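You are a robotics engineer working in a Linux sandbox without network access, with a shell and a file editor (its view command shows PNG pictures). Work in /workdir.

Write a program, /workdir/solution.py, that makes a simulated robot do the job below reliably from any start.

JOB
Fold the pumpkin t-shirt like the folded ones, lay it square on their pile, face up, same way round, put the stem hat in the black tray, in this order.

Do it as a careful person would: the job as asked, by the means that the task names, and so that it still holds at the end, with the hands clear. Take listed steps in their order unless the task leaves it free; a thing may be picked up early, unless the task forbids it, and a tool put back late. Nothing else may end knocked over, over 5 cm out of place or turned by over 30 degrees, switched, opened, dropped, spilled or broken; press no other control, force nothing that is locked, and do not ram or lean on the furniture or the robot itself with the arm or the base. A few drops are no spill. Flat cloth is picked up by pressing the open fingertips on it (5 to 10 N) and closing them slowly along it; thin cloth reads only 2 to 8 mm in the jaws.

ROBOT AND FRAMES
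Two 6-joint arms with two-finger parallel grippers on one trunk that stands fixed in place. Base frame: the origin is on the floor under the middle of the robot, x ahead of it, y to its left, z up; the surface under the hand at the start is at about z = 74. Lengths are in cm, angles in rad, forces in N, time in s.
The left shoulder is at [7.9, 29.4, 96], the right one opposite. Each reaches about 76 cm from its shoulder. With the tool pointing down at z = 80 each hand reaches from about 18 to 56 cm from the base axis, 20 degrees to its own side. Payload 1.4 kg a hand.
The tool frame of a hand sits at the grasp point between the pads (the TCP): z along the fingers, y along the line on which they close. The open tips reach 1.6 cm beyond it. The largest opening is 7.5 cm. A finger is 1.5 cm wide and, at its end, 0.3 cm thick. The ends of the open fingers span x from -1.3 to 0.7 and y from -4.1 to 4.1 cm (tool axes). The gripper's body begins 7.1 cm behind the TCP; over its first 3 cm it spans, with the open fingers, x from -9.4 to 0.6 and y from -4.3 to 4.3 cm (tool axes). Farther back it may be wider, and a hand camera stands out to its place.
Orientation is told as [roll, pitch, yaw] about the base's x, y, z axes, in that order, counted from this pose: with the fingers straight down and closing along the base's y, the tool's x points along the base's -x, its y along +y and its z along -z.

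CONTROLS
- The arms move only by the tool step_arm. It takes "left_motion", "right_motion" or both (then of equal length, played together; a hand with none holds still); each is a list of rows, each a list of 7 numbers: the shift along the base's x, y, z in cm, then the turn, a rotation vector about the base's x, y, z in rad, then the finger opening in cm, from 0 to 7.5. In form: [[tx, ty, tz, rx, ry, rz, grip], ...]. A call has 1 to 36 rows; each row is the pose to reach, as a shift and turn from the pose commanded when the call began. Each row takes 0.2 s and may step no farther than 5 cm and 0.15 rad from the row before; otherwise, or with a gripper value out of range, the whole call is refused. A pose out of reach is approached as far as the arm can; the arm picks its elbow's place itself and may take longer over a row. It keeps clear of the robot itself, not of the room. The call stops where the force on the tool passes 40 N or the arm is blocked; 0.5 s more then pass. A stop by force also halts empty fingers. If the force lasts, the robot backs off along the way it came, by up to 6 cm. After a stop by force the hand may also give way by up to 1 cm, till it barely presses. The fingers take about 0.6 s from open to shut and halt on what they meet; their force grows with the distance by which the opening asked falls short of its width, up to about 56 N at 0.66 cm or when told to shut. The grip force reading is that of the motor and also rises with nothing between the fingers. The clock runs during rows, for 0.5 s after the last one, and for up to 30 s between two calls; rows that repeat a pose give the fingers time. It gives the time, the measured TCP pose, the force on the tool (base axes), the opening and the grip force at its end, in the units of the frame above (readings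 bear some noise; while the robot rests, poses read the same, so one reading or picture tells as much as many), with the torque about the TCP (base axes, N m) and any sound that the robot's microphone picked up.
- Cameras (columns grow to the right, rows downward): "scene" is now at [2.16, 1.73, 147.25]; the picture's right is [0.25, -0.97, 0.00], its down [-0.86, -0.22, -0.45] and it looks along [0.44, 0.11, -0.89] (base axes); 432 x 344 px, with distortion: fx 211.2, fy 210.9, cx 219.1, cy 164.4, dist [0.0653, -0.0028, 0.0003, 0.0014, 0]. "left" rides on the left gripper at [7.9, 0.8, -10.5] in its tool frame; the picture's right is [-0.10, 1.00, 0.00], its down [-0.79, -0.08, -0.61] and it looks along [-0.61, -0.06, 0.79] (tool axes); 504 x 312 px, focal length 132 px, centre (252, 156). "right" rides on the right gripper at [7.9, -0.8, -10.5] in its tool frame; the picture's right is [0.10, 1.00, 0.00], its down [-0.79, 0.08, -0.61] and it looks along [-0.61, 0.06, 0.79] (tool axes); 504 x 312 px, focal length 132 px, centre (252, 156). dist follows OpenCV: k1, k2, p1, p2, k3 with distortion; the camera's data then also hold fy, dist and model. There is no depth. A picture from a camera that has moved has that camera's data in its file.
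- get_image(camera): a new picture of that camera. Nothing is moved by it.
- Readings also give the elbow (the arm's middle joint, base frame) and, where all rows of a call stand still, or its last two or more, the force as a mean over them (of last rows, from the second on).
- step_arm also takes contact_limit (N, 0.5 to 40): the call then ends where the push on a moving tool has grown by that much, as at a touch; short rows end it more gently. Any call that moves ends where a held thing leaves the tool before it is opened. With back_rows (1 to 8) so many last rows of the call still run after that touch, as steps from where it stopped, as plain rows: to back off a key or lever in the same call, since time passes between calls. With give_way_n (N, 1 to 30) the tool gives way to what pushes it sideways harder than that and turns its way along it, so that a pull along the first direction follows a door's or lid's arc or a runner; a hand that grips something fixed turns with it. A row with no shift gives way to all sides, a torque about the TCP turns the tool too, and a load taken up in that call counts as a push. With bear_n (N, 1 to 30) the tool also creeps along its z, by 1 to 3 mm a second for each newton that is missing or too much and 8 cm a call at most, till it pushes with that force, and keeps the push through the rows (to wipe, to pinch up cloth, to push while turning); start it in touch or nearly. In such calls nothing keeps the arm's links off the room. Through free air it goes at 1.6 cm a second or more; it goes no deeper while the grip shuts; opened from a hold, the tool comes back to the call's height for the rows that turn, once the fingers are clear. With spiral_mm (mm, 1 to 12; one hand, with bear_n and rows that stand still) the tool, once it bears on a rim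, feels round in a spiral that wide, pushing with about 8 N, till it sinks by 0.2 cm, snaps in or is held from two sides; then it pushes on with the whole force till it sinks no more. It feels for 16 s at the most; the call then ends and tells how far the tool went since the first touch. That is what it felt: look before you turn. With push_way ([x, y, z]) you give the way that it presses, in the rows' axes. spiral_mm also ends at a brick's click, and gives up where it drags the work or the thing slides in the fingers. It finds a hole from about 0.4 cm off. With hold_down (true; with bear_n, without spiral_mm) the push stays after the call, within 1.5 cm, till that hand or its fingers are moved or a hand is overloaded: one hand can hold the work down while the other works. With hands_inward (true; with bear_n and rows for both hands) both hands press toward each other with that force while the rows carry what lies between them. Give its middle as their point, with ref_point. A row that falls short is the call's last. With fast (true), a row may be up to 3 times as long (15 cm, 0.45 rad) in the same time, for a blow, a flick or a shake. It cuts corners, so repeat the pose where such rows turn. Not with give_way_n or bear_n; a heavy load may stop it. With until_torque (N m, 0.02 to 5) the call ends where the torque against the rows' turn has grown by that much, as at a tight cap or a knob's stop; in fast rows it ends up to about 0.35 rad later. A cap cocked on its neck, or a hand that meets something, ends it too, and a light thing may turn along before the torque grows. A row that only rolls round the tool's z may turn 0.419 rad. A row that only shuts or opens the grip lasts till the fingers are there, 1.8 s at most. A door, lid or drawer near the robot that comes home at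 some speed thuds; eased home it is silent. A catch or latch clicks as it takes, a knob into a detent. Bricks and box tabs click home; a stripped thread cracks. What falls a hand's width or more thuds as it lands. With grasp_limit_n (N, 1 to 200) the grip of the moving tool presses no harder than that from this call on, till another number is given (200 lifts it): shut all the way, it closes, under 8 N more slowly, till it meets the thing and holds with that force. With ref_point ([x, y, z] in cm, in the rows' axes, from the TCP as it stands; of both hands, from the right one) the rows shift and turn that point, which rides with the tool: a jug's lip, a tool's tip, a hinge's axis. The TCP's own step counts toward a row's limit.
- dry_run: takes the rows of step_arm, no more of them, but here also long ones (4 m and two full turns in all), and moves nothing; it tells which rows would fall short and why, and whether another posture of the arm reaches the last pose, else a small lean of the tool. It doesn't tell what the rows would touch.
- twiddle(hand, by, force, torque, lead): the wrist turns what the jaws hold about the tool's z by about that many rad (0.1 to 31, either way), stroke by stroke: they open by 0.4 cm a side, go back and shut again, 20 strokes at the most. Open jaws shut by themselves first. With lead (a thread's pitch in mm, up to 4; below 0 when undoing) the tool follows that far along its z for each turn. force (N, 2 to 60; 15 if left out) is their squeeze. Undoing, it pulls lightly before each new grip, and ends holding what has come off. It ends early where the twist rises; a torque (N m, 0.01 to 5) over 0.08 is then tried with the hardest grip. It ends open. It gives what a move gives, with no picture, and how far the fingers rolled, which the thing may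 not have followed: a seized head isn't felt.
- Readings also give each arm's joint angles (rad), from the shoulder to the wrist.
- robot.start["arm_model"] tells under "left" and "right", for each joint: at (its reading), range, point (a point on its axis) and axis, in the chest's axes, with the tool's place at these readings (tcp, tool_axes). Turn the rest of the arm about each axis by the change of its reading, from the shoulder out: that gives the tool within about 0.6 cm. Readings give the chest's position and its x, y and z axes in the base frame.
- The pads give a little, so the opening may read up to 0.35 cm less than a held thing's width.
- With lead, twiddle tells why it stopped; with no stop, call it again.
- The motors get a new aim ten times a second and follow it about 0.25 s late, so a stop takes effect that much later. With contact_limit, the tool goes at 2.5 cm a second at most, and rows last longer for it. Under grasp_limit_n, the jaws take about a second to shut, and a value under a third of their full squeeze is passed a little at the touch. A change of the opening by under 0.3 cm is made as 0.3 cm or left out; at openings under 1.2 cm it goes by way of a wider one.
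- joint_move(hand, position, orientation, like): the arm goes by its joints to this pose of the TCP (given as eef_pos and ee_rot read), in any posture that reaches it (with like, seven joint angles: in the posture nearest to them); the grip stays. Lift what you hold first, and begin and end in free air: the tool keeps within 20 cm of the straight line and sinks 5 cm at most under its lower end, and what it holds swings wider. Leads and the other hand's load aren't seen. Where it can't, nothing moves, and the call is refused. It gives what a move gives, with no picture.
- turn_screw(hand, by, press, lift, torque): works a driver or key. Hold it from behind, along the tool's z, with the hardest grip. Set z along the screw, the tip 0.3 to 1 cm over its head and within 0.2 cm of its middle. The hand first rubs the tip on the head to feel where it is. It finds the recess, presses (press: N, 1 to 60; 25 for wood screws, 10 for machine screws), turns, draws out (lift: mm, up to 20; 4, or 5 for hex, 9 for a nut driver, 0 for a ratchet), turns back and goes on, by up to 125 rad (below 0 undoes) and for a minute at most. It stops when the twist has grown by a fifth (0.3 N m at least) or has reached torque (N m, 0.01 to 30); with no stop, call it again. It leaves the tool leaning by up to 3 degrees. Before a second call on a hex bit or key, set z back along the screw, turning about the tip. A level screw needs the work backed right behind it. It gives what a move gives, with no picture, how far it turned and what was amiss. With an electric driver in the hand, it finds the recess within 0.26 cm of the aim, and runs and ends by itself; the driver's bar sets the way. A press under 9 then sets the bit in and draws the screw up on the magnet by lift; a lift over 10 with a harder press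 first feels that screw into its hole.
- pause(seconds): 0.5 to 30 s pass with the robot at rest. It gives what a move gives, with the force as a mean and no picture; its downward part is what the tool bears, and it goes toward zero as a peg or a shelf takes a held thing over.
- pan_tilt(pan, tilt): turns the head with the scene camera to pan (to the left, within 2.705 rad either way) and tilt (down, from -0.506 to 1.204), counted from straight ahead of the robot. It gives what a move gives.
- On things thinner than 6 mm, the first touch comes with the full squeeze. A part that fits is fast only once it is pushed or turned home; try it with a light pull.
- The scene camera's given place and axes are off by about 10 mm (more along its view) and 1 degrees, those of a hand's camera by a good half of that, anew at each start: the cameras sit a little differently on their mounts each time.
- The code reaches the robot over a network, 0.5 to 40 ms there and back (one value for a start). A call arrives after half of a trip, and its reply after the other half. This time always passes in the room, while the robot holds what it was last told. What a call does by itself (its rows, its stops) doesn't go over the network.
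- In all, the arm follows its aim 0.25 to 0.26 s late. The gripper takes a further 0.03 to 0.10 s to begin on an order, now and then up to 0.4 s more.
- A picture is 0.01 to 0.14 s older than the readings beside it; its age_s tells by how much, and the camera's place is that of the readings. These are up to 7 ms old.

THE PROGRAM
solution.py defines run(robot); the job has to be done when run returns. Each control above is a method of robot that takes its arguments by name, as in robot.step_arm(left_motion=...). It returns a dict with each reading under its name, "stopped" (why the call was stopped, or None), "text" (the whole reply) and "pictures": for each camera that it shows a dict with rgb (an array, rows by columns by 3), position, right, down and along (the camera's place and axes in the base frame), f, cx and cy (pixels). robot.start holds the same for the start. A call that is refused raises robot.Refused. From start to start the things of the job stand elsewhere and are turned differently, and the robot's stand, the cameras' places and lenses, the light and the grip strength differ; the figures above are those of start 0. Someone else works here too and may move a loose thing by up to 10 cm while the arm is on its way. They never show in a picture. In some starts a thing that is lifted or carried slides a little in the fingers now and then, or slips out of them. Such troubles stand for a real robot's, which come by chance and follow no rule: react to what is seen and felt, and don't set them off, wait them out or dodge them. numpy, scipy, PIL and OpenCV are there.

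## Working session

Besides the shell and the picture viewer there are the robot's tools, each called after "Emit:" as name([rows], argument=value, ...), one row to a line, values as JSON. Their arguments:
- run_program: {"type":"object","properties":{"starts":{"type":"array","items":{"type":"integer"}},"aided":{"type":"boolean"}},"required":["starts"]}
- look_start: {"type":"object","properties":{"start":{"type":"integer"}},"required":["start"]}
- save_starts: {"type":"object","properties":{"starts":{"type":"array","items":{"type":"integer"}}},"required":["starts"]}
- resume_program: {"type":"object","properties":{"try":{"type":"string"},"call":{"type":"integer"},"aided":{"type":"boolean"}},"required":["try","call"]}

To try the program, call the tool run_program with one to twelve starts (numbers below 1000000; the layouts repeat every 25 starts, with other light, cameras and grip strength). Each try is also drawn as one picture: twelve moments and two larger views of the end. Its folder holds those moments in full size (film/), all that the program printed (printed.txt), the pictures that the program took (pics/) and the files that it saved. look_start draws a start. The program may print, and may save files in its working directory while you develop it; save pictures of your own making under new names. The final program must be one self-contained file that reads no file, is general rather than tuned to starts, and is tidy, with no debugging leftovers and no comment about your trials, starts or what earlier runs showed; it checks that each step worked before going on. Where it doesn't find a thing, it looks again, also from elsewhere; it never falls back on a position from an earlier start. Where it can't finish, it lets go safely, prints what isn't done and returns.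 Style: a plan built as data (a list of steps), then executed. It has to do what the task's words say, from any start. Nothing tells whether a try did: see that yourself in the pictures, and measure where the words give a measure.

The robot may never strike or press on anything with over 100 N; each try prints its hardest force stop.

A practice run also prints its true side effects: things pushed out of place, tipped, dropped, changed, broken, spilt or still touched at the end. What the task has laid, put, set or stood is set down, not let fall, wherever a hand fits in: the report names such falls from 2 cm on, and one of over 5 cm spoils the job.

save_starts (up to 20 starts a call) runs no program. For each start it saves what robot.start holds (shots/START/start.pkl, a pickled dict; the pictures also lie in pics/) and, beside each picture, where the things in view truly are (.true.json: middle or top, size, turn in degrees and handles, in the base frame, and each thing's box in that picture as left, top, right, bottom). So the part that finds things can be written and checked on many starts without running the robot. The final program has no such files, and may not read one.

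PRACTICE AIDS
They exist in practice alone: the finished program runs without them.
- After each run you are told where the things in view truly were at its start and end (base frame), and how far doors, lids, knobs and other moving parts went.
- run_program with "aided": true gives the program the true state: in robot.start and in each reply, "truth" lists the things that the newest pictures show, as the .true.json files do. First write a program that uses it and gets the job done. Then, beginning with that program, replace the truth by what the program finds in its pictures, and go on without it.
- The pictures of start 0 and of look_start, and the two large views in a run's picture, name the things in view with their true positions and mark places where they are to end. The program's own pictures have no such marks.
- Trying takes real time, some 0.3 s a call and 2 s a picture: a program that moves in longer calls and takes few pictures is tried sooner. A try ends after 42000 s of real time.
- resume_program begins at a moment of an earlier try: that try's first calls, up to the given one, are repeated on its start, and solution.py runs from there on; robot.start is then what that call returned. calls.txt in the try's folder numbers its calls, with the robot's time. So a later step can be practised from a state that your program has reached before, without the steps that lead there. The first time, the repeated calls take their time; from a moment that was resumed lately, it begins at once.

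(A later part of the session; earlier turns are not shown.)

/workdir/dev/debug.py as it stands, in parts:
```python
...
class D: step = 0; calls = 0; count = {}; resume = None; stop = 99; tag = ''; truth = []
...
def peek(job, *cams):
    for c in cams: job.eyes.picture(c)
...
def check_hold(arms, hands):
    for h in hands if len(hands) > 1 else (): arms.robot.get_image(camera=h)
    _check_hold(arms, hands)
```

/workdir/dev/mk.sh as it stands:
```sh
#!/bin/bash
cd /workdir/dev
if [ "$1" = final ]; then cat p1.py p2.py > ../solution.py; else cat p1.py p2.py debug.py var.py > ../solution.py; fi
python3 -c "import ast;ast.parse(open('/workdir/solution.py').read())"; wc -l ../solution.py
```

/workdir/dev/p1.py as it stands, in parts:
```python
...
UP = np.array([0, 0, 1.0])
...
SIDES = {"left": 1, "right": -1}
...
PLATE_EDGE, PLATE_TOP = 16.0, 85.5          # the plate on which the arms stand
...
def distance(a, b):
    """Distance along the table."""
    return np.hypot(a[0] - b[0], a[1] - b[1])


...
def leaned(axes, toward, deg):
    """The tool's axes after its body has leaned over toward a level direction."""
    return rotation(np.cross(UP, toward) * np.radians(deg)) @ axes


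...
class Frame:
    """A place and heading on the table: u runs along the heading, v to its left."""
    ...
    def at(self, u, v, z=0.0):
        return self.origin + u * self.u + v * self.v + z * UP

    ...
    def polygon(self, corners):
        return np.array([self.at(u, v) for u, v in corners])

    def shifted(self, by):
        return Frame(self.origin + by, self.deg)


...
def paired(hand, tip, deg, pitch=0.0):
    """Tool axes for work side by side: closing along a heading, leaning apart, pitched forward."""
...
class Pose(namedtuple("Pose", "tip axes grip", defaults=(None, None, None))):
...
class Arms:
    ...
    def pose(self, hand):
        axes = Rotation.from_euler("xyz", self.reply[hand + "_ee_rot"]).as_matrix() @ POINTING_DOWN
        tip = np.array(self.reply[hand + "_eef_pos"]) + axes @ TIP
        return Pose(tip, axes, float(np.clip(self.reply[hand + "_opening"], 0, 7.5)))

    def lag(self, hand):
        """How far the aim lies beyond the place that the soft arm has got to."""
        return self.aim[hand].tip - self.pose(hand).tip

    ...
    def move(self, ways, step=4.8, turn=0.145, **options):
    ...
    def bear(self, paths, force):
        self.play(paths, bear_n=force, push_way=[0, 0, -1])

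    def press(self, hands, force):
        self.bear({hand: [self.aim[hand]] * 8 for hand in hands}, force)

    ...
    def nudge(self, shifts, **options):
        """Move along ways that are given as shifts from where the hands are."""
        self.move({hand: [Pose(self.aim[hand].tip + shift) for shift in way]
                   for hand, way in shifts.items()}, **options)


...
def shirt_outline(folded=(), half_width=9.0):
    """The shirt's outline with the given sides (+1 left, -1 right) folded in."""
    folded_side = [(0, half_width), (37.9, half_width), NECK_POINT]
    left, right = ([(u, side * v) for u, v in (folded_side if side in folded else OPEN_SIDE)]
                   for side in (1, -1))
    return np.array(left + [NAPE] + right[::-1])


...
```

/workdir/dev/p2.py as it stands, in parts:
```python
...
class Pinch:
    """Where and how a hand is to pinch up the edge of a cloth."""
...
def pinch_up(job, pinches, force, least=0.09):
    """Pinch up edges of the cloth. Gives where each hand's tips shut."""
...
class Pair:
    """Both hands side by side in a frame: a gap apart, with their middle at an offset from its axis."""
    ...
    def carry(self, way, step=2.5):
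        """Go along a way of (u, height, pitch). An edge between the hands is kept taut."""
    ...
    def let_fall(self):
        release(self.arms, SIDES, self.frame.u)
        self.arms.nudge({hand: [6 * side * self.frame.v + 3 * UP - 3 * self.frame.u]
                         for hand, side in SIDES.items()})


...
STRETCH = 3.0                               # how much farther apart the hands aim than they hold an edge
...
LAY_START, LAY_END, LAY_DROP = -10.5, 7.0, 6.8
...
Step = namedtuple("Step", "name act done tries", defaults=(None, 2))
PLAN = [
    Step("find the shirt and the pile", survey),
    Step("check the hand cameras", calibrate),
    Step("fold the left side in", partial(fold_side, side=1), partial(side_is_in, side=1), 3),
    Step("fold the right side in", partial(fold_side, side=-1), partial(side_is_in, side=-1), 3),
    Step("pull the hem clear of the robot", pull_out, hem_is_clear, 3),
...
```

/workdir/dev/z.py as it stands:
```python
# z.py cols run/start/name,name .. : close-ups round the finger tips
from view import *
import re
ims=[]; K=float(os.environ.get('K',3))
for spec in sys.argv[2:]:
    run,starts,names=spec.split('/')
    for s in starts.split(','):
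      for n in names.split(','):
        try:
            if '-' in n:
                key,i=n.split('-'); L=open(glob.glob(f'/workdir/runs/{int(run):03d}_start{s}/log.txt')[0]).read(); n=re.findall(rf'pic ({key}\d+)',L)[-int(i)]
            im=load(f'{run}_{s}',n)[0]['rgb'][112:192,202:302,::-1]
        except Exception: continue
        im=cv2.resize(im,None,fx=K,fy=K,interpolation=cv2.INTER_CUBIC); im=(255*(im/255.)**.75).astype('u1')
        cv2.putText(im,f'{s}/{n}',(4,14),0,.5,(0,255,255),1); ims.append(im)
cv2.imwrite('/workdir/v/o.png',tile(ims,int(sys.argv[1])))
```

```bash
cd /workdir/dev; grep -v '!!' ../runs/022_start76/log.txt | sed -E 's/\[\[.*\]\] //' | cut -c1-150; K=3 python3 z.py 5 22/76/9r2,9r3,9r4,9r5,9r6,9r7,9r8,9r9,9r10,9r11,9l2,9l3,9l4,9l5,9l6,9l7,9l8,9l9,9l10,9l11
```

```text
== 9 experiment (call 106) bias [1.35 0.9 ]
107 [134] park l[24.3 49.9 96.9][0 -17 45] F[1 -1 0] o4.0/0 r[23.7 -44.5 96.9][-3 -15 -29] F[1 1 -1] o3.97/0 
108 pic 9s0 [33.0, 23.3, 74.2] 78.3
-- trial right 6 5 9 3.3 1.2 8 1 None
109 [138] come r[33.6 17.7 83.9][-14 -15 91] F[-1 -3 0] o5.47/0 
110 pic 9r0 [33.0, 23.3, 74.2] 78.3
  > match [ 0.7 -0.8] q0.97 at [33.36 16.6 ]
111 [140] land_on_edges r[34.2 16.5 77.6][-12 -10 91] F[-2 -3 0] o5.47/0 
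112 pic 9r1 [33.0, 23.3, 74.2] 78.3
  > match [0.  0.2] q0.92 at [33.36 16.8 ]
113 [140] land_on_edges r[34.6 17.1 77.1][-13 -12 91] F[1 1 2] o4.48/0 
114 [143] press r[34.7 17.1 74.9][-13 -12 91] F[-1 -2 4] o4.48/0 
115 pic 9r2 [33.0, 23.3, 74.2] 78.1
  > match [0.1 0.1] q0.91 at [33.46 16.9 ]
116 [145] press r[34.6 17.1 74.9][-13 -12 91] F[-2 -1 7] o4.48/0 
117 [146] bite_trial r[34.8 17.2 74.8][-14 -12 91] F[-2 -3 7] o3.9/0 
118 pic 9r3 [33.1, 23.2, 74.2] 77.9
119 [147] bite_trial r[35. 17.2 74.7][-13 -12 92] F[-3 -4 7] o3.23/1 
120 pic 9r4 [33.1, 23.2, 74.2] 77.8
121 [148] bite_trial r[35.2 17.4 74.6][-14 -12 92] F[-4 -4 7] o2.56/2 
122 pic 9r5 [33.1, 23.3, 74.2] 77.7
123 [149] bite_trial r[36.1 17.9 74.6][-15 -13 92] F[-3 -3 8] o1.89/0 
124 pic 9r6 [33.4, 23.2, 74.2] 77.8
125 [150] bite_trial r[37. 18.3 74.7][-16 -15 92] F[0 2 7] o1.12/2 
126 pic 9r7 [33.7, 23.0, 74.2] 77.9
127 [151] bite_trial r[37.3 18.6 75. ][-17 -15 93] F[-2 -1 0] o1.15/0 STOP stopped in row 2 (right hand): the held thing left the tool; the commanded 
  TROUBLE stopped in row 2 (right hand): the held thing left the tool; the commanded pose is now the measured one
128 pic 9r8 [33.9, 23.0, 74.2] 78.1
129 pic 9r9 [33.9, 23.0, 74.2] 78.1
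130 [153] release r[34.3 17.4 79.6][-17 -15 93] F[2 4 0] o2.46/0 
131 pic 9r10 [33.7, 23.2, 74.2] 77.9
132 [154] rise r[34.1 17. 84.3][-16 -14 92] F[0 0 0] o2.46/0 
133 [159] park r[23.9 -44.9 97.6][-2 -15 -29] F[0 0 -1] o3.97/0 
134 pic 9s1 [33.7, 23.2, 74.2] 77.9
-- trial left 6 29 9 3.3 1.2 8 1 None
135 [163] come l[35.1 30. 82.6][10 -28 -94] F[1 0 0] o5.5/0 
136 pic 9l0 [33.7, 23.2, 74.2] 77.9
  > match [0.2 0. ] q0.97 at [33.77 29.7 ]
137 [164] land_on_edges l[35. 29.9 78.4][10 -28 -94] F[0 1 1] o5.5/0 
138 pic 9l1 [33.7, 23.2, 74.2] 77.9
  > match [-0.1 -0.1] q0.93 at [33.67 29.6 ]
139 [165] land_on_edges l[34.9 29.4 76.7][11 -28 -94] F[0 0 1] o4.48/0 
140 [167] press l[35.1 29.4 74.6][11 -28 -95] F[-2 1 9] o4.48/0 
141 pic 9l2 [33.7, 23.3, 74.2] 77.8
  > match [ 0.  -0.5] q0.91 at [33.67 29.1 ]
142 [169] press l[35.1 29.4 74.6][11 -28 -95] F[-2 2 9] o4.48/0 
143 [171] bite_trial l[35.8 29.2 74.6][12 -29 -95] F[-1 0 9] o3.9/0 
144 pic 9l3 [34.0, 23.5, 74.2] 77.9
145 [172] bite_trial l[36. 29.2 74.5][12 -29 -95] F[-2 1 8] o3.2/0 
146 pic 9l4 [33.9, 23.5, 74.2] 77.8
147 [173] bite_trial l[36.6 29.2 74.6][13 -29 -96] F[-2 2 10] o2.62/0 
148 pic 9l5 [34.2, 23.8, 74.2] 77.9
149 [174] bite_trial l[37.1 29.2 74.6][13 -29 -96] F[-1 0 8] o1.95/1 
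150 pic 9l6 [34.5, 24.0, 74.2] 77.9
151 [176] bite_trial l[37.6 29.1 74.7][13 -29 -96] F[-3 1 10] o1.15/5 
152 pic 9l7 [34.9, 24.3, 74.2] 77.9
153 [177] bite_trial l[37.9 29.1 75.1][14 -30 -96] F[1 0 2] o0.58/45 STOP stopped in row 2 (left hand): the held thing left the tool; the commanded po
  TROUBLE stopped in row 2 (left hand): the held thing left the tool; the commanded pose is now the measured one
154 pic 9l8 [35.4, 24.4, 74.5] 77.9
155 pic 9l9 [35.4, 24.4, 74.5] 77.9
156 [179] release l[34.6 30.8 79.9][12 -30 -95] F[1 0 -1] o2.5/0 
157 pic 9l10 [34.5, 23.5, 74.2] 77.9
158 [180] rise l[34.7 30.9 85.2][12 -30 -96] F[0 0 0] o2.5/0 
159 [185] park l[23.8 50.2 97.5][-1 -16 45] F[0 0 0] o4.06/0 
160 pic 9s2 [34.5, 23.5, 74.2] 77.9
  > after: True shirt [23.09 24.94] -1.0 box [42.82 22.51] -2.0 [18.76 16.43  1.  ]
```

View /workdir/v/o.png

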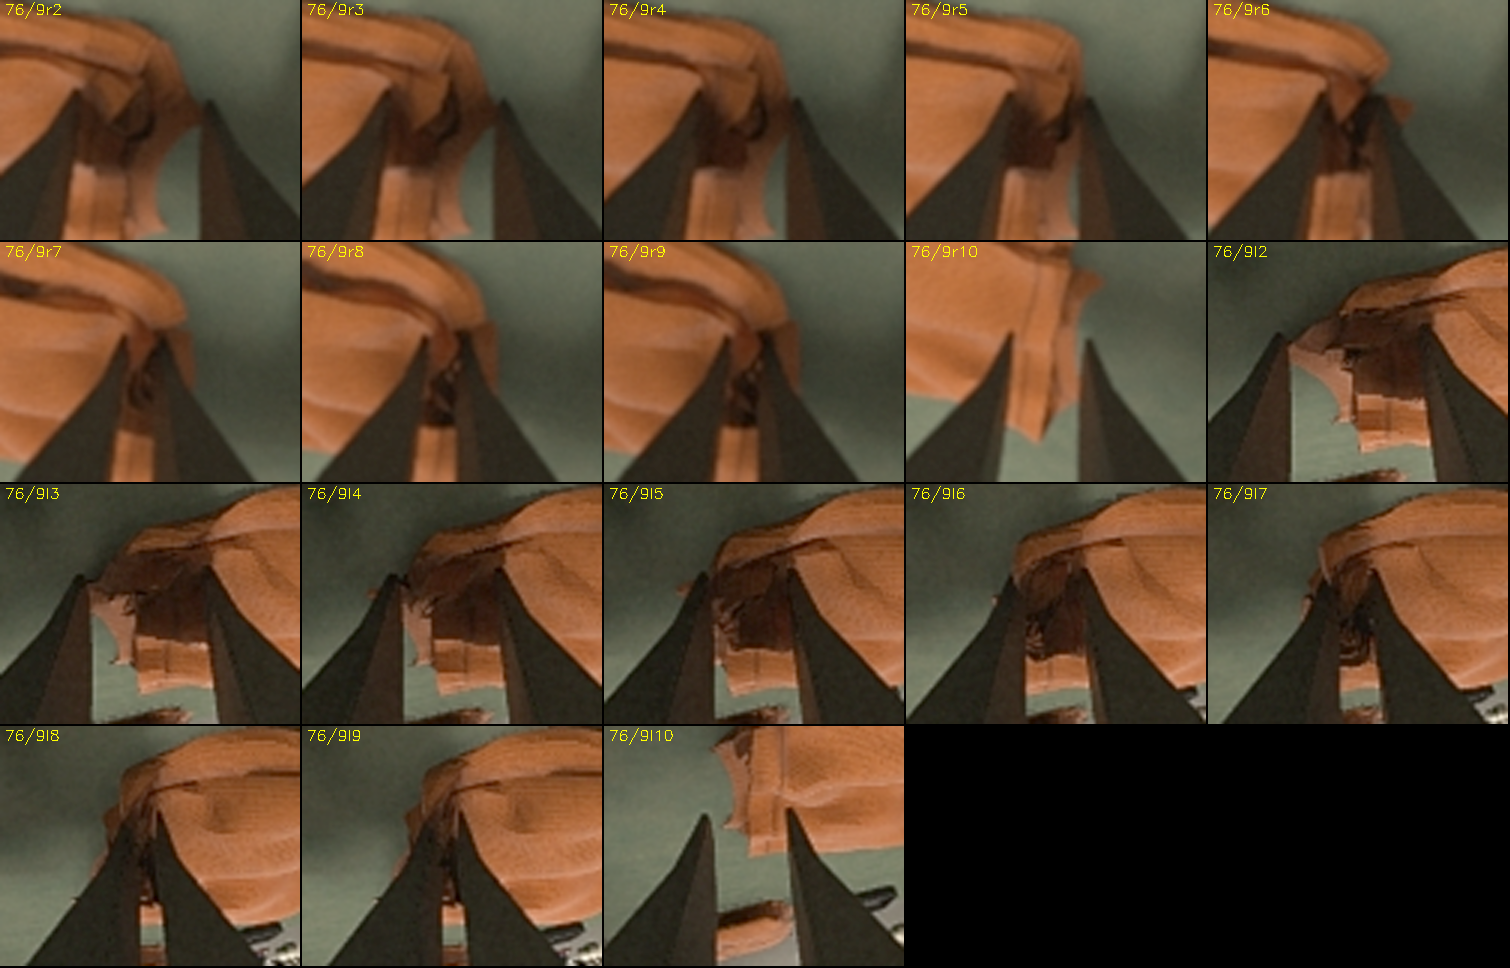

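```bash
cd /workdir/dev
cat > var.py <<'E'
D.resume = (21, 6); D.stop = 9
HEM_SHORT = 2.7
X = dict(v=6.3, depth=2.1, w=3.8, fwd=0.8, up=0.4, tilt_open=30, tilt_press=12, force=6, sweep=0.0, scoop=22)
def about_outer(pose, inward, tilt_by, opening, shift=0):
    """pose after tilting and opening with the outer finger tip staying (or shifted)"""
    def outer(axes, o):
        y = axes[:, 1] * np.sign(axes[:, 1] @ inward)
        return -y * o / 2
    axes = leaned(pose.axes, -inward, tilt_by)
    return Pose(pose.tip + outer(pose.axes, pose.grip) - outer(axes, opening) + shift, axes, opening)
def take_packet(job):
    arms = job.arms
    packet = job.cloth.frame.shifted(job.bias); u = packet.u
    shirt = Frame(packet.at(39.2 - job.cloth.length / 2, 0), packet.deg + 180)
    half = job.cloth.width / 2
    outline = shirt.polygon(shirt_outline((1, -1), half))
    edges = {h: shirt.at(39.1, -s * X['v']) for h, s in SIDES.items()}
    pinches = {h: Pinch(e, u, paired(h, e, packet.deg), outline, depth=X['depth'], margin=1.3, scoop=4) for h, e in edges.items()}
    shut = pinch_up(job, pinches, 5)
    peek(job, *SIDES)
    arms.move({h: [about_outer(arms.aim[h], u, X['tilt_open'] - 4, 0, X['fwd'] * u + X['up'] * UP)] * 2 for h in SIDES}, turn=.1)
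    peek(job, *SIDES)
    arms.move({h: [about_outer(arms.aim[h], u, 0, X['w'] * k) for k in (.33, .66, 1, 1)] for h in SIDES})
    peek(job, *SIDES)
    arms.move({h: [about_outer(arms.aim[h], u, X['tilt_press'] - X['tilt_open'], X['w'], -0.5 * UP)] for h in SIDES}, turn=.1)
    arms.press(SIDES, X['force'])
    peek(job, *SIDES)
    n = 6; paths = {}
    for h in SIDES:
        s = arms.aim[h]; paths[h] = []
        for i in range(1, n + 4):
            k = min(1, i / n)
            paths[h].append(Pose(s.tip + u * X['sweep'] * k * s.grip / 2, leaned(s.axes, -u, (X['scoop'] - X['tilt_press']) * k), s.grip * (1 - k)))
    arms.bear(paths, X['force'])
    shut = {h: arms.pose(h).tip for h in SIDES}
    peek(job, *SIDES)
    arms.nudge({h: [(1.5 - arms.lag(h)[2]) * UP + 0.3 * u] * 2 for h in SIDES})
    peek(job, *SIDES)
    frame = Frame(np.mean(list(shut.values()), axis=0) - 2.5 * u, packet.deg)
    return Pair(job, frame, distance(*shut.values()) + STRETCH, 0.0)
def lay_on_pile(job):
    pair = take_packet(job)
    pair.carry([(3, 6, 0), (4.5, 11, 0)])
    check_hold(job.arms, SIDES)
    pair.carry([(6.5, 16, 0), (9, 21, -5), (9, 24.5, -10)])
    pair.frame = job.pile_frame
    start = max(LAY_START, PLATE_EDGE + 2.3 - pair.frame.origin[0])
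    pair.carry([(start + 4, 24.5, -10), (start, 24.5, -10)])
    check_hold(job.arms, SIDES)
    pair.skew = job.pile_skew
    pair.carry([(start, 22, -10), (start + 2.5, 19.7, -5), (-2, 15.3, 0), (3, 10.5, 5)], 2)
    pair.carry([(LAY_END - 0.8, LAY_DROP + 0.8, 8)] + [(LAY_END, LAY_DROP, 8)] * 2, 2)
    pair.let_fall()
PLAN[9] = Step('lay', lay_on_pile, is_on_pile, 1)
E
./mk.sh; grep '^== 6' ../runs/021_start{76,79,81,82,84}/log.txt; grep 'pic 10s0' ../runs/021_start{81,85}/log.txt;  grep 'pic 9s' ../runs/021_start{81,85}/log.txt | tail -5
```

```text
1272 ../solution.py
../runs/021_start76/log.txt:== 6 fold the hem up to the collar (call 59) bias [ 1.  -0.2]
../runs/021_start79/log.txt:== 6 fold the hem up to the collar (call 59) bias [-3.5 -3.2]
../runs/021_start81/log.txt:== 6 fold the hem up to the collar (call 68) bias [-0.8 -0.2]
../runs/021_start82/log.txt:== 6 fold the hem up to the collar (call 59) bias [-0.1 -1. ]
../runs/021_start84/log.txt:== 6 fold the hem up to the collar (call 59) bias [-1.7 -2.1]
../runs/021_start81/log.txt:184 pic 10s0 [58.6, -9.2, 76.3] 0
../runs/021_start85/log.txt:148 pic 10s0 [56.9, -14.4, 76.3] 0
../runs/021_start81/log.txt:150 pic 9s1 [[32.0, 23.6, 76.4], [32.8, 15.7, 74.5], [38.1, 23.3, 74.6], [39.5, 14.7, 75.6]] [31.9, 18.7, 74.2] 77.5
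../runs/021_start81/log.txt:183 pic 9s2 [[42.8, -11.0, 78.6], [44.2, -18.5, 79.0], [34.4, -13.2, 80.1], [34.1, -20.3, 78.8]] [41.4, -15.7, 79.0] 81.6
../runs/021_start85/log.txt:104 pic 9s0 [[35.2, 10.7, 74.4], [35.4, 6.1, 75.5], [40.9, 16.9, 75.0], [41.4, 12.7, 75.5]] [33.9, 10.8, 74.2] 78.3
../runs/021_start85/log.txt:120 pic 9s1 [[34.5, 10.4, 74.4], [34.1, 6.1, 75.6], [40.4, 16.9, 75.0], [40.8, 12.6, 75.5]] [33.5, 10.7, 74.2] 78.1
../runs/021_start85/log.txt:147 pic 9s2 [[43.8, -19.5, 78.9], [43.2, -23.5, 79.1], [33.9, -14.4, 80.0], [33.2, -17.7, 79.1]] [40.6, -19.6, 79.3] 82.9
```

Emit:
resume_program(try="021_start82", call=59, aided=true)

```text
start 82: the program ran to its end; ended at 219 s after 131 calls; force stops 0; side effects: none; picture: runs/023_start82/film.png
truly, at the start (base frame, cm): pumpkin t-shirt middle [39.7, 23.5, 74.2], its own corners (two of the hem, then the upper outer ends) [[19.2, 8.4, 74.2], [19.2, 38.6, 74.3], [49.8, 46.5, 74.3], [49.8, 0.5, 74.3]], the middle of its top edge [57.7, 23.5, 74.2], 100% lying open; stem hat middle [52.7, -5.8, 76.3], turned -72.0 degrees; tray top [47.7, -16.5, 74.4], turned -90.0 degrees; red tie bar middle [55.7, -58.8, 75.2], turned 0.0 degrees; blue eye lever middle [56.5, -63.5, 75.3], turned 0.0 degrees; folded pumpkin t-shirt middle [28.2, -11.6, 77.0], turned -87.0 degrees; blue eye lever middle [56.5, -68.5, 75.3], turned 0.0 degrees; folded pumpkin t-shirt middle [28.9, -12.2, 75.0], turned -89.0 degrees; eyeball middle [65.7, -60.8, 75.7], turned -125.0 degrees; black tray middle [47.7, -16.5, 74.9], turned -90.0 degrees; eyeball middle [65.7, -68.0, 75.7], turned -65.0 degrees
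truly, at the end (base frame, cm): pumpkin t-shirt middle [31.1, -11.8, 79.6], its own corners (two of the hem, then the upper outer ends) [[38.7, -11.6, 78.5], [38.2, -19.8, 78.7], [34.5, -8.9, 79.5], [34.1, -15.4, 78.8]], the middle of its top edge [39.3, -12.7, 78.3], 25% lying open; stem hat middle [52.7, -5.8, 76.3], turned -72.0 degrees; tray top [47.7, -16.5, 74.4], turned -90.0 degrees; folded pumpkin t-shirt middle [28.2, -11.6, 77.0], turned -87.0 degrees; folded pumpkin t-shirt middle [28.9, -12.2, 75.0], turned -89.0 degrees; red tie bar middle [55.7, -58.8, 75.2], turned 0.0 degrees; black tray middle [47.7, -16.5, 74.9], turned -90.0 degrees; blue eye lever middle [56.5, -63.5, 75.3], turned 0.0 degrees
```

```bash
cd /workdir/dev; sed -n '/^== 9/,$p' ../runs/023_start82/log.txt | grep -v '!!' | sed -E 's/\[\[.*\]\] //' | cut -c1-170; L=$(grep -o 'pic 9l[0-9]*' ../runs/023_start82/log.txt | cut -c5- | tail -12 | paste -sd,); R=$(grep -o 'pic 9r[0-9]*' ../runs/023_start82/log.txt | cut -c5- | tail -10 | paste -sd,); K=2.8 python3 z.py 6 23/82/$L,$R
```

```text
== 9 lay (call 132) bias [-0.7  0.3]
133 [164] park l[24.1 49.8 97.1][0 -17 45] F[0 0 0] o4.07/0 r[23.8 -45.1 97.3][-2 -15 -29] F[0 -1 -1] o4.04/0 
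134 pic 9s0 [32.8, 21.7, 74.2] 77.3
135 [169] come l[33.1 29.7 82.5][6 -29 -98] F[1 1 1] o5.47/0 r[31. 16.4 82.6][-4 -29 86] F[-1 -2 0] o5.54/0 
136 pic 9l0 [32.8, 21.7, 74.2] 77.3
  > match [ 1.2 -1.3] q0.99 at [33.4  28.17]
137 pic 9r0 [32.8, 21.7, 74.2] 77.3
  > match [0.1 2.7] q0.99 at [30.99 19.64]
138 [170] land_on_edges l[34.1 29.8 77.5][6 -29 -98] F[0 2 1] o5.47/0 r[30.9 17.9 77.5][-4 -29 86] F[-1 -2 0] o5.54/0 
139 pic 9l1 [32.8, 21.7, 74.2] 77.3
  > match [-0.1  0.3] q0.98 at [33.3  28.47]
140 pic 9r1 [32.8, 21.7, 74.2] 77.3
  > match [-0.1 -0.4] q0.98 at [30.89 19.24]
141 [171] land_on_edges l[33.9 29.8 75.8][5 -29 -98] F[0 0 1] o3.37/0 r[31.2 18.3 76.3][-4 -29 86] F[0 -1 2] o3.44/0 
142 [173] press l[34. 29.7 74.7][5 -29 -98] F[-1 1 7] o3.36/0 r[31.6 18.9 76.1][-5 -30 86] F[-2 -2 4] o3.44/0 
143 pic 9l2 [32.9, 21.7, 74.2] 77.3
  > match [0.  0.5] q0.96 at [33.3  28.97]
144 pic 9r2 [32.9, 21.7, 74.2] 77.3
  > match [ 0.2 -1.6] q0.98 at [31.09 17.64]
145 [175] pinch_up l[35.6 29.4 74.7][6 -30 -98] F[-3 0 6] o0.0/1 r[33.1 19.2 76.2][-5 -31 87] F[-2 -2 5] o0.0/45 
146 [176] pinch_up l[35.1 29.1 75.8][4 -30 -97] F[0 0 -1] o0.0/1 r[32.9 17.7 76.3][-3 -28 85] F[2 1 -2] o0.0/44 
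147 [178] pinch_up l[35.4 29.2 75.9][4 -30 -98] F[0 1 -1] o5.55/0 r[32.9 17.7 76.4][-3 -28 85] F[0 1 0] o5.45/0 
148 [178] land_on_edges l[34.6 29. 77.7][5 -30 -98] F[0 1 0] o5.55/0 r[32.3 17.6 77.9][-4 -28 86] F[1 2 0] o5.45/0 
149 pic 9l3 [33.5, 21.1, 74.2] 77.3
  > match [ 0.1 -0.7] q0.99 at [33.4  28.27]
150 pic 9r3 [33.5, 21.1, 74.2] 77.3
  > match [1.2 1.3] q0.96 at [32.29 18.94]
151 [180] land_on_edges l[34.3 29.3 76.4][6 -30 -98] F[0 0 1] o3.75/0 r[32.7 18.1 77.3][-4 -29 86] F[2 2 1] o3.75/0 
152 [182] press l[34.3 29.3 74.7][6 -30 -98] F[-1 -1 6] o3.74/0 r[32.9 18.4 75.9][-5 -30 86] F[-2 -2 4] o3.75/0 
153 pic 9l4 [33.5, 21.0, 74.2] 77.2
  > match [0.2 0.3] q0.95 at [33.6  28.57]
154 pic 9r4 [33.5, 21.0, 74.2] 77.2
  > match [ 0.1 -1.4] q0.94 at [32.39 17.54]
155 [184] pinch_up l[35.7 28.9 74.7][5 -31 -97] F[-2 1 5] o0.23/58 r[34.7 19. 76. ][-5 -32 87] F[-2 -1 4] o0.17/37 
156 [185] pinch_up l[35.6 28.8 75.8][4 -31 -97] F[0 0 0] o0.23/58 r[34.5 17.8 76.5][-3 -28 86] F[-1 -1 -1] o0.17/37 
157 pic 9l5 [35.2, 20.2, 75.6] 77.4
158 pic 9r5 [35.2, 20.2, 75.6] 77.4
159 [186] take_packet l[36.6 28.9 76.2][32 -26 -111] F[0 0 0] o0.23/58 r[35.5 17.6 76.7][-32 -25 98] F[1 2 0] o0.17/37 
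160 pic 9l6 [36.4, 20.1, 75.6] 77.3
161 pic 9r6 [36.4, 20.1, 75.6] 77.3
162 [188] take_packet l[38.3 28.9 77.2][33 -26 -111] F[-1 0 -1] o3.83/0 r[37. 16.9 77.3][-32 -24 99] F[-1 0 0] o3.81/0 
163 pic 9l7 [34.7, 20.2, 74.7] 78.6
164 pic 9r7 [34.7, 20.2, 74.7] 78.6
165 [189] take_packet l[38.8 28.9 76.7][15 -29 -103] F[-2 -1 1] o3.83/0 r[37.6 17.5 77.9][-14 -28 91] F[-1 -3 0] o3.81/0 
166 [191] press l[39.1 28.9 75.1][15 -29 -103] F[-1 0 7] o3.83/0 r[37.8 17.9 76.3][-14 -29 91] F[0 -1 2] o3.81/0 
167 pic 9l8 [34.8, 20.3, 74.7] 78.3
168 pic 9r8 [34.8, 20.3, 74.6] 78.3
169 [194] take_packet l[39.7 28.5 75.2][27 -28 -109] F[-2 2 8] o0.72/14 r[38.7 18.6 76.1][-27 -29 96] F[-2 -1 5] o0.67/8 
170 pic 9l9 [35.5, 20.9, 75.1] 77.9
171 pic 9r9 [35.5, 20.9, 75.1] 77.9
172 [195] take_packet l[38.6 28.5 76.2][24 -29 -108] F[0 0 0] o0.72/13 r[38.1 17.5 76.7][-25 -27 95] F[1 1 0] o0.62/6 
173 pic 9l10 [34.9, 20.7, 74.5] 78.7
174 pic 9r10 [34.9, 20.7, 74.5] 78.7
175 [196] carry l[42.2 30. 84.7][0 -30 -96] F[-2 0 -1] o0.68/11 r[40.2 16.8 84.4][0 -32 84] F[-1 0 -2] o0.4/58 
176 pic 9l11 [37.4, 22.9, 84.5] 87.6
177 pic 9r11 [37.4, 22.9, 84.5] 87.6
178 [199] carry l[46.4 29.6 98.3][10 -29 -100] F[-1 0 0] o0.68/11 r[45.3 16.2 98.5][-17 -43 94] F[2 3 0] o0.4/58 
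179 [203] carry l[17.9 -7.7 99. ][11 -29 -91] F[1 -2 1] o0.68/11 r[19. -20.5 100. ][-11 -29 100] F[1 0 0] o0.4/58 
180 pic 9l12 [15.3, -13.9, 98.9] 101.3
181 pic 9r12 [15.3, -13.9, 98.8] 101.2
182 [206] carry l[29.8 -6.3 85.1][-5 -30 -82] F[-1 2 0] o0.66/9 r[31.3 -19.7 84.4][5 -28 92] F[-1 1 -1] o0.4/58 
183 [208] carry l[33.6 -6.1 81. ][-9 -30 -80] F[-1 1 0] o0.67/10 r[35.7 -19.2 80.7][9 -28 90] F[-1 1 0] o0.4/58 
184 pic 9l13 [33.4, -12.1, 83.7] 85.3
185 [210] release l[35.7 -3.7 85.1][-10 -28 -80] F[0 -1 0] o2.47/0 r[38. -20.9 85.5][11 -28 90] F[-2 0 0] o2.5/0 
186 pic 9l14 [39.4, -12.7, 78.3] 82.3
187 [211] let_fall l[32.7 1.6 88.5][-9 -29 -80] F[1 -1 0] o2.47/0 r[36. -27.1 88.9][10 -28 90] F[2 -1 0] o2.5/0 
188 [216] park l[24.1 50.1 97.6][0 -17 45] F[0 0 -2] o3.97/0 r[23.8 -44.9 97.2][-2 -15 -29] F[1 0 -2] o4.0/0 
189 pic 9s1 [39.3, -12.7, 78.3] 82.3
  > after: True shirt [23.86 24.55] -1.6 box [42.38 21.84] -6.0 [20.58 17.4   1.  ]
```

View /workdir/v/o.png

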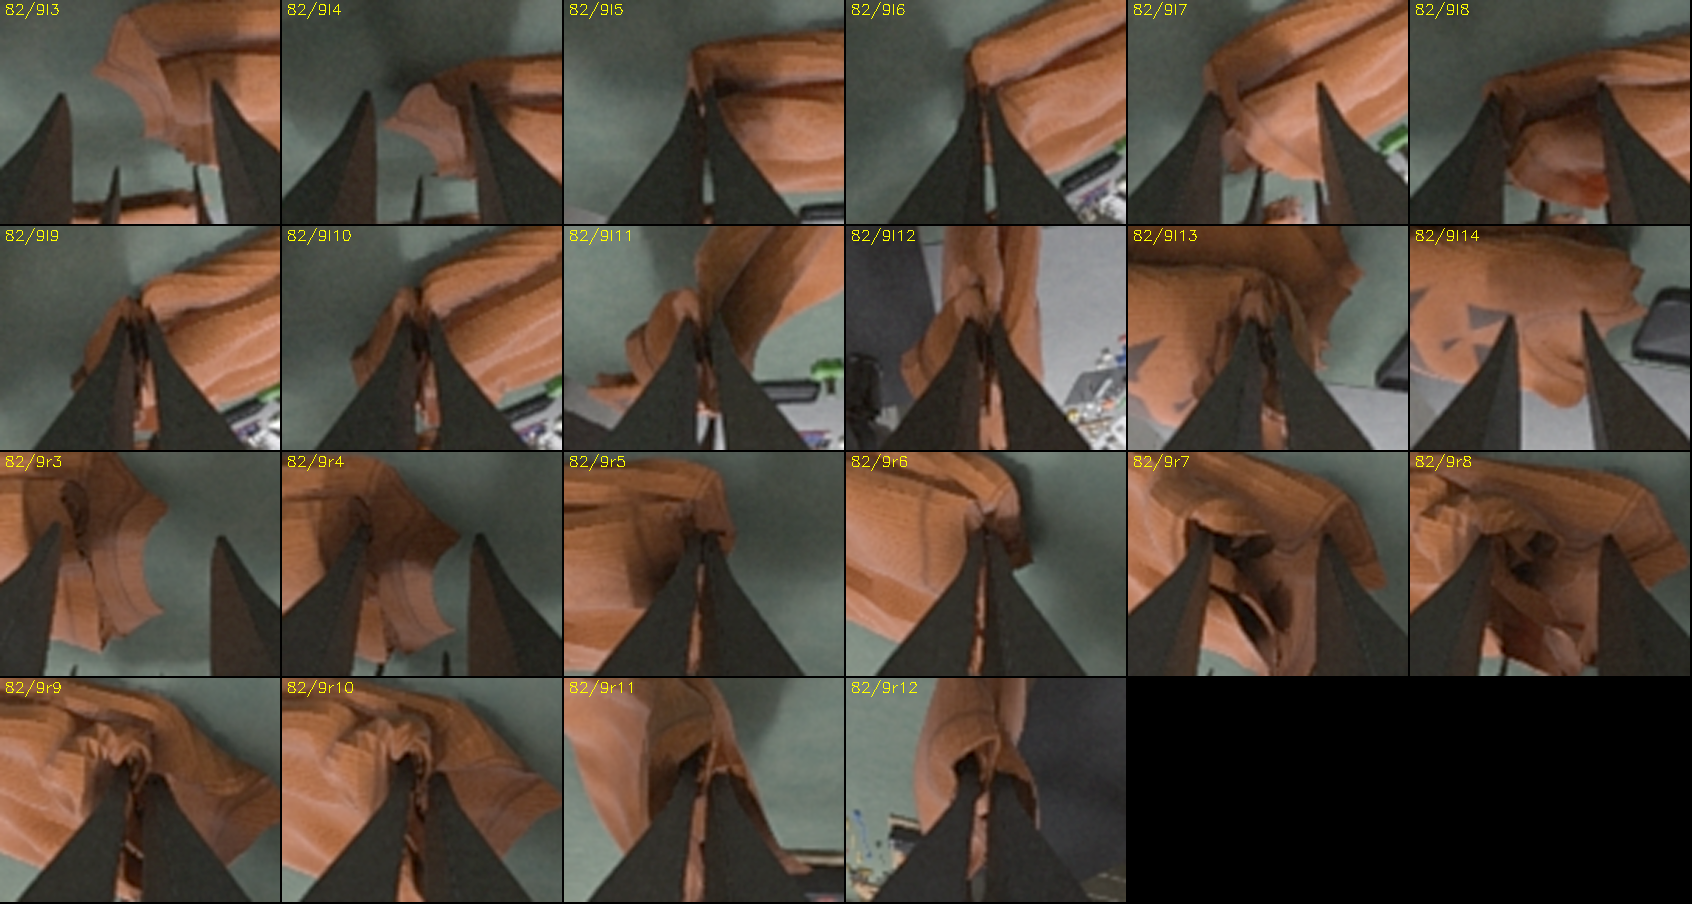

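```bash
cd /workdir/dev
ls ../runs/023_start82/ ../runs/023_start82/film; K=13 python3 sv.py 4 23/S3,S6,S7,S9/82; cp ../v/o.png ../v/o2.png
```

```text
../runs/023_start82/:
calls.txt
film
film.png
log.txt
p_6l0.pkl
p_6l1.pkl
p_6l2.pkl
p_6l3.pkl
p_6l4.pkl
p_6l5.pkl
p_6l6.pkl
p_6l7.pkl
p_6l8.pkl
p_6l9.pkl
p_6r0.pkl
p_6r1.pkl
p_6r10.pkl
p_6r11.pkl
p_6r2.pkl
p_6r3.pkl
p_6r4.pkl
p_6r5.pkl
p_6r6.pkl
p_6r7.pkl
p_6r8.pkl
p_6r9.pkl
p_6s0.pkl
p_6s1.pkl
p_7s0.pkl
p_8l0.pkl
p_8l1.pkl
p_8r0.pkl
p_8r1.pkl
p_8s0.pkl
p_9l0.pkl
p_9l1.pkl
p_9l10.pkl
p_9l11.pkl
p_9l12.pkl
p_9l13.pkl
p_9l14.pkl
p_9l2.pkl
p_9l3.pkl
p_9l4.pkl
p_9l5.pkl
p_9l6.pkl
p_9l7.pkl
p_9l8.pkl
p_9l9.pkl
p_9r0.pkl
p_9r1.pkl
p_9r10.pkl
p_9r11.pkl
p_9r12.pkl
p_9r2.pkl
p_9r3.pkl
p_9r4.pkl
p_9r5.pkl
p_9r6.pkl
p_9r7.pkl
p_9r8.pkl
p_9r9.pkl
p_9s0.pkl
p_9s1.pkl
p_S6.pkl
p_S7.pkl
p_S8.pkl
p_S9.pkl
pics
printed.txt
solution.py
state6.pkl
state7.pkl
state8.pkl
state9.pkl

../runs/023_start82/film:
00_0s.png
01_15s.png
02_41s.png
03_57s.png
04_75s.png
05_80s.png
06_102s.png
07_120s.png
08_143s.png
09_164s.png
10_194s.png
11_219s.png
```

View /workdir/v/o2.png

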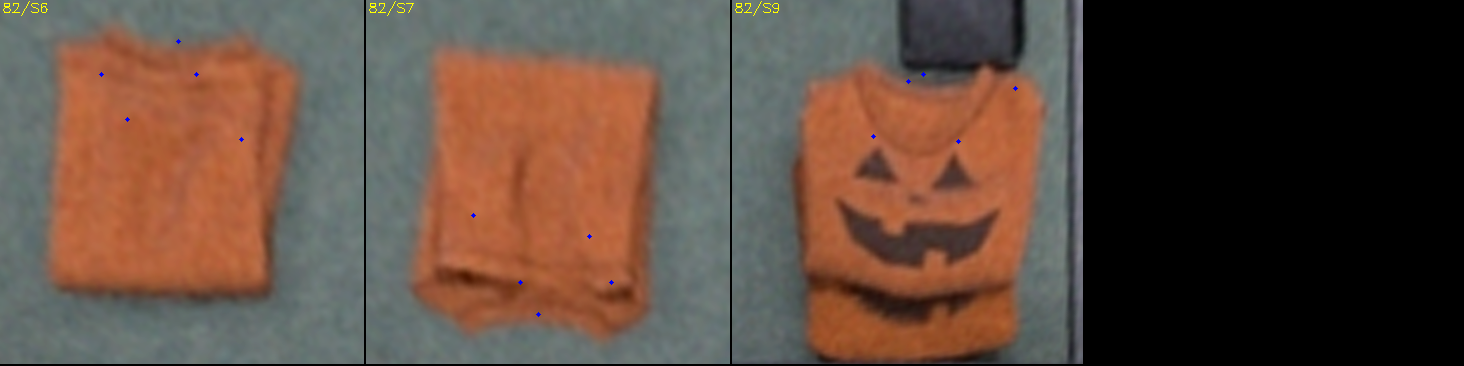

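View /workdir/runs/023_start82/film.png

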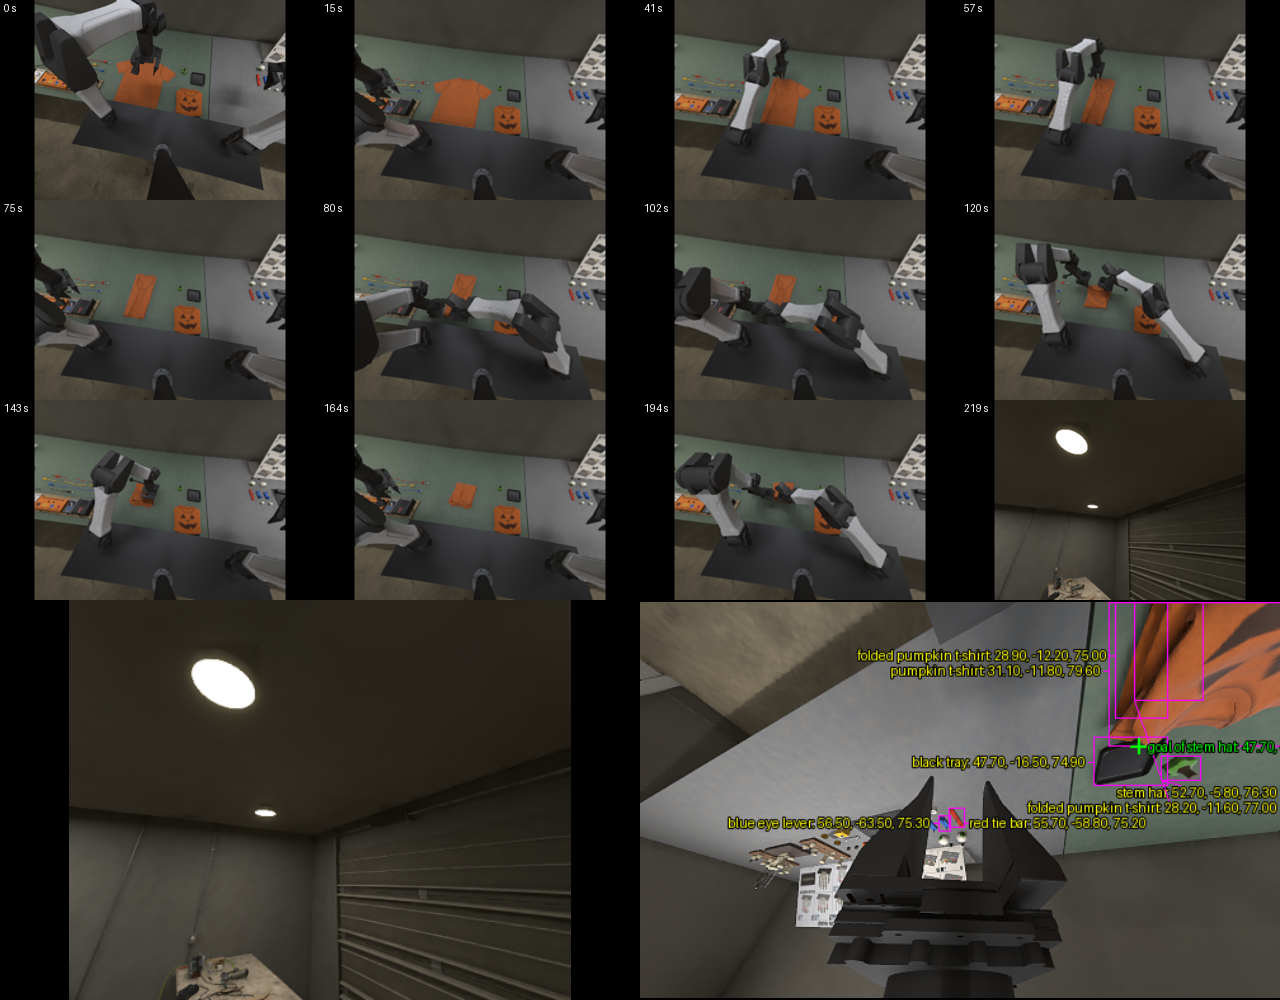

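```bash
cd /workdir/dev; K=3 python3 z.py 4 23/82/9l2,9r2,9l4,9r4; cp ../v/o.png ../v/o2.png; for s in 75 77; do sed -n '/^== 3/,/^== 6/p' ../runs/021_start$s/log.txt | grep -E 'pic .s|swing|pinch_up|==|after' | cut -c1-190; done; python3 a1.py 20; K=6 python3 sv.py 8 21/3s1,4s0,5s0,5s1,5s2/75,77; cat view.py
```

```text
== 3 fold the right side in (call 30) bias [-1.6 -1. ]
31 pic 3s0 [[19.9, 4.0, 74.2], [20.6, 24.6, 74.7], [50.9, 13.7, 75.2], [50.4, -3.3, 74.2]] [57.9, 19.9, 74.2] 76.7
43 [52] pinch_up l[48.8 -3.4 75. ][-1 -23 -13] F[2 -2 5] o0.23/56 
45 [56] swing l[50.2 18. 77.3][0 0 -1] F[3 0 -1] o0.23/56 
51 pic 3s1 [[24.5, 4.9, 74.2], [21.4, 23.9, 74.6], [51.1, 11.9, 74.9], [49.7, 22.5, 76.5]] [58.2, 17.8, 74.2] 77.4
  > after: True shirt [21.47 16.04] 2.3 out [1.89 9.14] [  4.34 -10.98]
== 4 pull the hem clear of the robot (call 51) bias [-1.5 -0.9]
59 pic 4s0 [[27.9, 4.9, 74.2], [25.0, 23.5, 74.6], [54.9, 11.5, 74.8], [53.7, 22.3, 76.3]] [62.0, 17.4, 74.2] 77.2
  > after: True shirt [25.24 15.66] 2.2 out [1.35 9.05] [  4.11 -10.57]
== 5 tuck in what sticks out (call 59) bias [-1.5 -0.9]
  > after: True shirt [25.24 15.66] 2.2 out [1.35 9.05] [  4.11 -10.57]
== 6 fold the hem up to the collar (call 59) bias [-1.5 -0.9]
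== 3 fold the right side in (call 30) bias [-0.1 -1.2]
31 pic 3s0 [[18.8, -0.3, 74.2], [19.3, 19.5, 74.9], [50.1, 10.3, 75.2], [49.5, -6.3, 74.2]] [56.0, 17.2, 74.2] 76.6
49 [56] pinch_up l[47.1 -5.1 74.9][-2 -27 -18] F[-2 -2 6] o0.2/48 
51 [60] swing l[48.1 14.7 78. ][0 -1 3] F[0 0 0] o0.2/48 
57 pic 3s1 [[22.9, 0.8, 74.2], [19.6, 19.4, 74.8], [50.0, 9.0, 75.0], [48.3, 18.1, 76.7]] [56.0, 15.6, 74.2] 79.0
  > after: True shirt [17.05 10.74] 7.0 out [2.08 9.07] [  4.16 -10.83]
== 4 pull the hem clear of the robot (call 57) bias [ 0.4 -0.4]
65 pic 4s0 [[29.1, 1.6, 74.2], [26.1, 20.1, 74.9], [56.7, 9.6, 75.0], [54.7, 18.8, 76.7]] [62.7, 16.2, 74.2] 79.0
  > after: True shirt [24.09 11.47] 6.7 out [2.48 9.05] [  3.44 -10.7 ]
== 5 tuck in what sticks out (call 65) bias [ 0.4 -0.4]
  > after: True shirt [24.09 11.47] 6.7 out [2.48 9.05] [  3.44 -10.7 ]
== 6 fold the hem up to the collar (call 65) bias [ 0.4 -0.4]
50 w[19.3 18.8 17.8] hem v[-4.8  6.5] tipL[30.1 -4.6] tipR[32.  -0.4] top77.8 |l o0.2 in1.2 d[ 2.4 21.9  2.9] n1 |l o0.13 in0.5 d[ 2.3 21.   2.7] n3
51 w[17.5 17.6 17.8] hem v[-4.3  5. ] tipL[31.4 -4.9] tipR[29.5  2.5] top78.3 |l o0.22 in1.9 d[ 2.2 21.6  3. ] n1 |l o0.12 in0.8 d[ 2.5 21.2  2.9] n3
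52 w[17.5 17.8 17.8] hem v[-2.2  5.7] tipL[30.4 -5.1] tipR[30.2  5.1] top76.4 |l o0.18 in1.7 d[ 2.4 21.8  2.6] n1 |l o0.18 in1.8 d[ 2.4 21.1  2.6] n3
53 w[15.3 16.9 18.6] hem v[-6.1  3.7] tipL[30.3 -4. ] tipR[33.4  2.7] top76.8 |l o0.15 in1.8 d[ 2.6 22.   3.3] n3 |r o0.15 in2.7 d[ 2.6 22.5  2.7] n1
54 w[13.4 15.2 15.9] hem v[-5.3  3.2] tipL[32.6 -6. ] tipR[31.2  6.5] top77.0 |l o0.23 in2.1 d[ 3.1 21.9  2.9] n1 |r o0.28 in1.7 d[ 1.6 22.3  2.5] n1
55 w[17.5 17.8 18.7] hem v[-3.3  5.7] tipL[31.3 -4.7] tipR[32.2  1.6] top77.6 |l o0.22 in1.7 d[ 2.5 21.5  2.4] n1 |l o0.18 in1.3 d[ 2.7 21.   3.1] n3
56 w[18.3 18.  18.3] hem v[-3.2  5.8] tipL[30.9 -4.6] tipR[28.8  3.9] top77.3 |l o0.2 in1.4 d[ 2.8 21.7  3.1] n1 |l o0.16 in0.6 d[ 1.4 21.   2.7] n3
58 w[14.8 15.5 15.8] hem v[-2.2  4.3] tipL[32.3 -5.6] tipR[28.6  6. ] top77.3 |l o0.22 in2.0 d[ 3.  21.7  3.1] n1 |l o0.19 in2.3 d[ 2.2 20.4  3.2] n3
59 w[14.3 15.3 16.8] hem v[-3.3  6.1] tipL[30.1 -5.7] tipR[32.8  5.3] top76.6 |l o0.2 in2.2 d[ 2.1 21.4  2.5] n1 |l o0.36 in3.1 d[ 1.6 21.3  2.5] n1
60 w[14.  15.  14.8] hem v[2.7 6.6] tipL[30.3 -5.7] tipR[31.7  0.8] top78.1 |l o0.19 in2.3 d[ 3.1 21.6  3.2] n1 |l o0.18 in3.3 d[ 2.1 21.2  3.2] n3
61 w[15.8 16.8 16.8] hem v[-1.1  5.3] tipL[31.2 -4.8] tipR[28.7 -0.1] top79.1 |l o0.37 in1.8 d[ 2.8 22.4  3. ] n1 |l o0.16 in0.9 d[ 1.4 20.6  2.5] n3
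import numpy as np, cv2, pickle, sys, glob, os
def project(p,P):
    d=np.asarray(P,float)-p['position']; z=d@p['along']; x=d@p['right']/z; y=d@p['down']/z
    if 'dist' in p:
        k1,k2,p1,p2,k3=p['dist']; r=x*x+y*y; s=1+k1*r+k2*r*r+k3*r**3
        x,y=x*s+2*p1*x*y+p2*(r+2*x*x),y*s+p1*(r+2*y*y)+2*p2*x*y
    u=p['cx']+p['f']*x; v=p['cy']+p.get('fy',p['f'])*y
    return np.where(z>0,u,-1),np.where(z>0,v,-1)
def top(p,z=74.3,x=(12,72),y=(-42,52),s=8,grid=True):
    X,Y=np.meshgrid(np.arange(x[1],x[0],-1/s),np.arange(y[1],y[0],-1/s),indexing='ij')
    u,v=project(p,np.stack([X,Y,np.full_like(X,z)],-1))
    im=cv2.remap(np.ascontiguousarray(p['rgb'][:,:,::-1]),u.astype('f4'),v.astype('f4'),cv2.INTER_CUBIC)
    if grid:
        for a in range(int(np.ceil(x[0]/10))*10,x[1],10):
            cv2.putText(im,str(a),(0,int((x[1]-a)*s)+4),0,.4,(255,255,255),1)
            for b in range(int(np.ceil(y[0]/10))*10,y[1],10):
                cv2.drawMarker(im,(int((y[1]-b)*s),int((x[1]-a)*s)),(255,255,255),0,5)
                cv2.putText(im,str(b),(int((y[1]-b)*s)-8,10),0,.4,(255,255,255),1)
    return im
def tile(ims,n):
    h=max(i.shape[0] for i in ims); w=max(i.shape[1] for i in ims)
    ims=[cv2.copyMakeBorder(i,0,h-i.shape[0]+2,0,w-i.shape[1]+2,0) for i in ims]
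    while len(ims)%n: ims.append(np.zeros_like(ims[0]))
    return np.vstack([np.hstack(ims[i:i+n]) for i in range(0,len(ims),n)])
def load(run,name):
    r,_,s=str(run).partition('_'); d=glob.glob(f'/workdir/runs/{int(r):03d}_'+('start'+s if s else '*'))[0]
    return pickle.load(open(f'{d}/p_{name}.pkl','rb'))
if __name__=='__main__':
    # view.py run cols name[:t] ...   (t: top view)
    run=sys.argv[1]; ims=[]
    for n in sys.argv[3:]:
        name,*o=n.split(':'); p,r,_=load(run,name)
        if o and o[0]=='t':
            im=top(p,z=float(o[1]) if len(o)>1 else 74.3,s=5.4)
            for t in r.get('truth',[]):
                if t['name']=='pumpkin t-shirt':
                    for c in t['own_corners']+[t['neck']]: cv2.circle(im,(int((52-c[1])*5.4),int((72-c[0])*5.4)),2,(255,0,0),-1)
        elif o and o[0]=='z': im=cv2.resize(p['rgb'][60:216,126:378,::-1],None,fx=2,fy=2,interpolation=cv2.INTER_CUBIC)
        else: im=np.ascontiguousarray(p['rgb'][:,:,::-1])
        im=cv2.convertScaleAbs(im,alpha=1.25)
        cv2.putText(im,name,(20,im.shape[0]-8),0,.6,(0,255,255),1); ims.append(im)
    cv2.imwrite('/workdir/v/o.png',tile(ims,int(sys.argv[2])))
```

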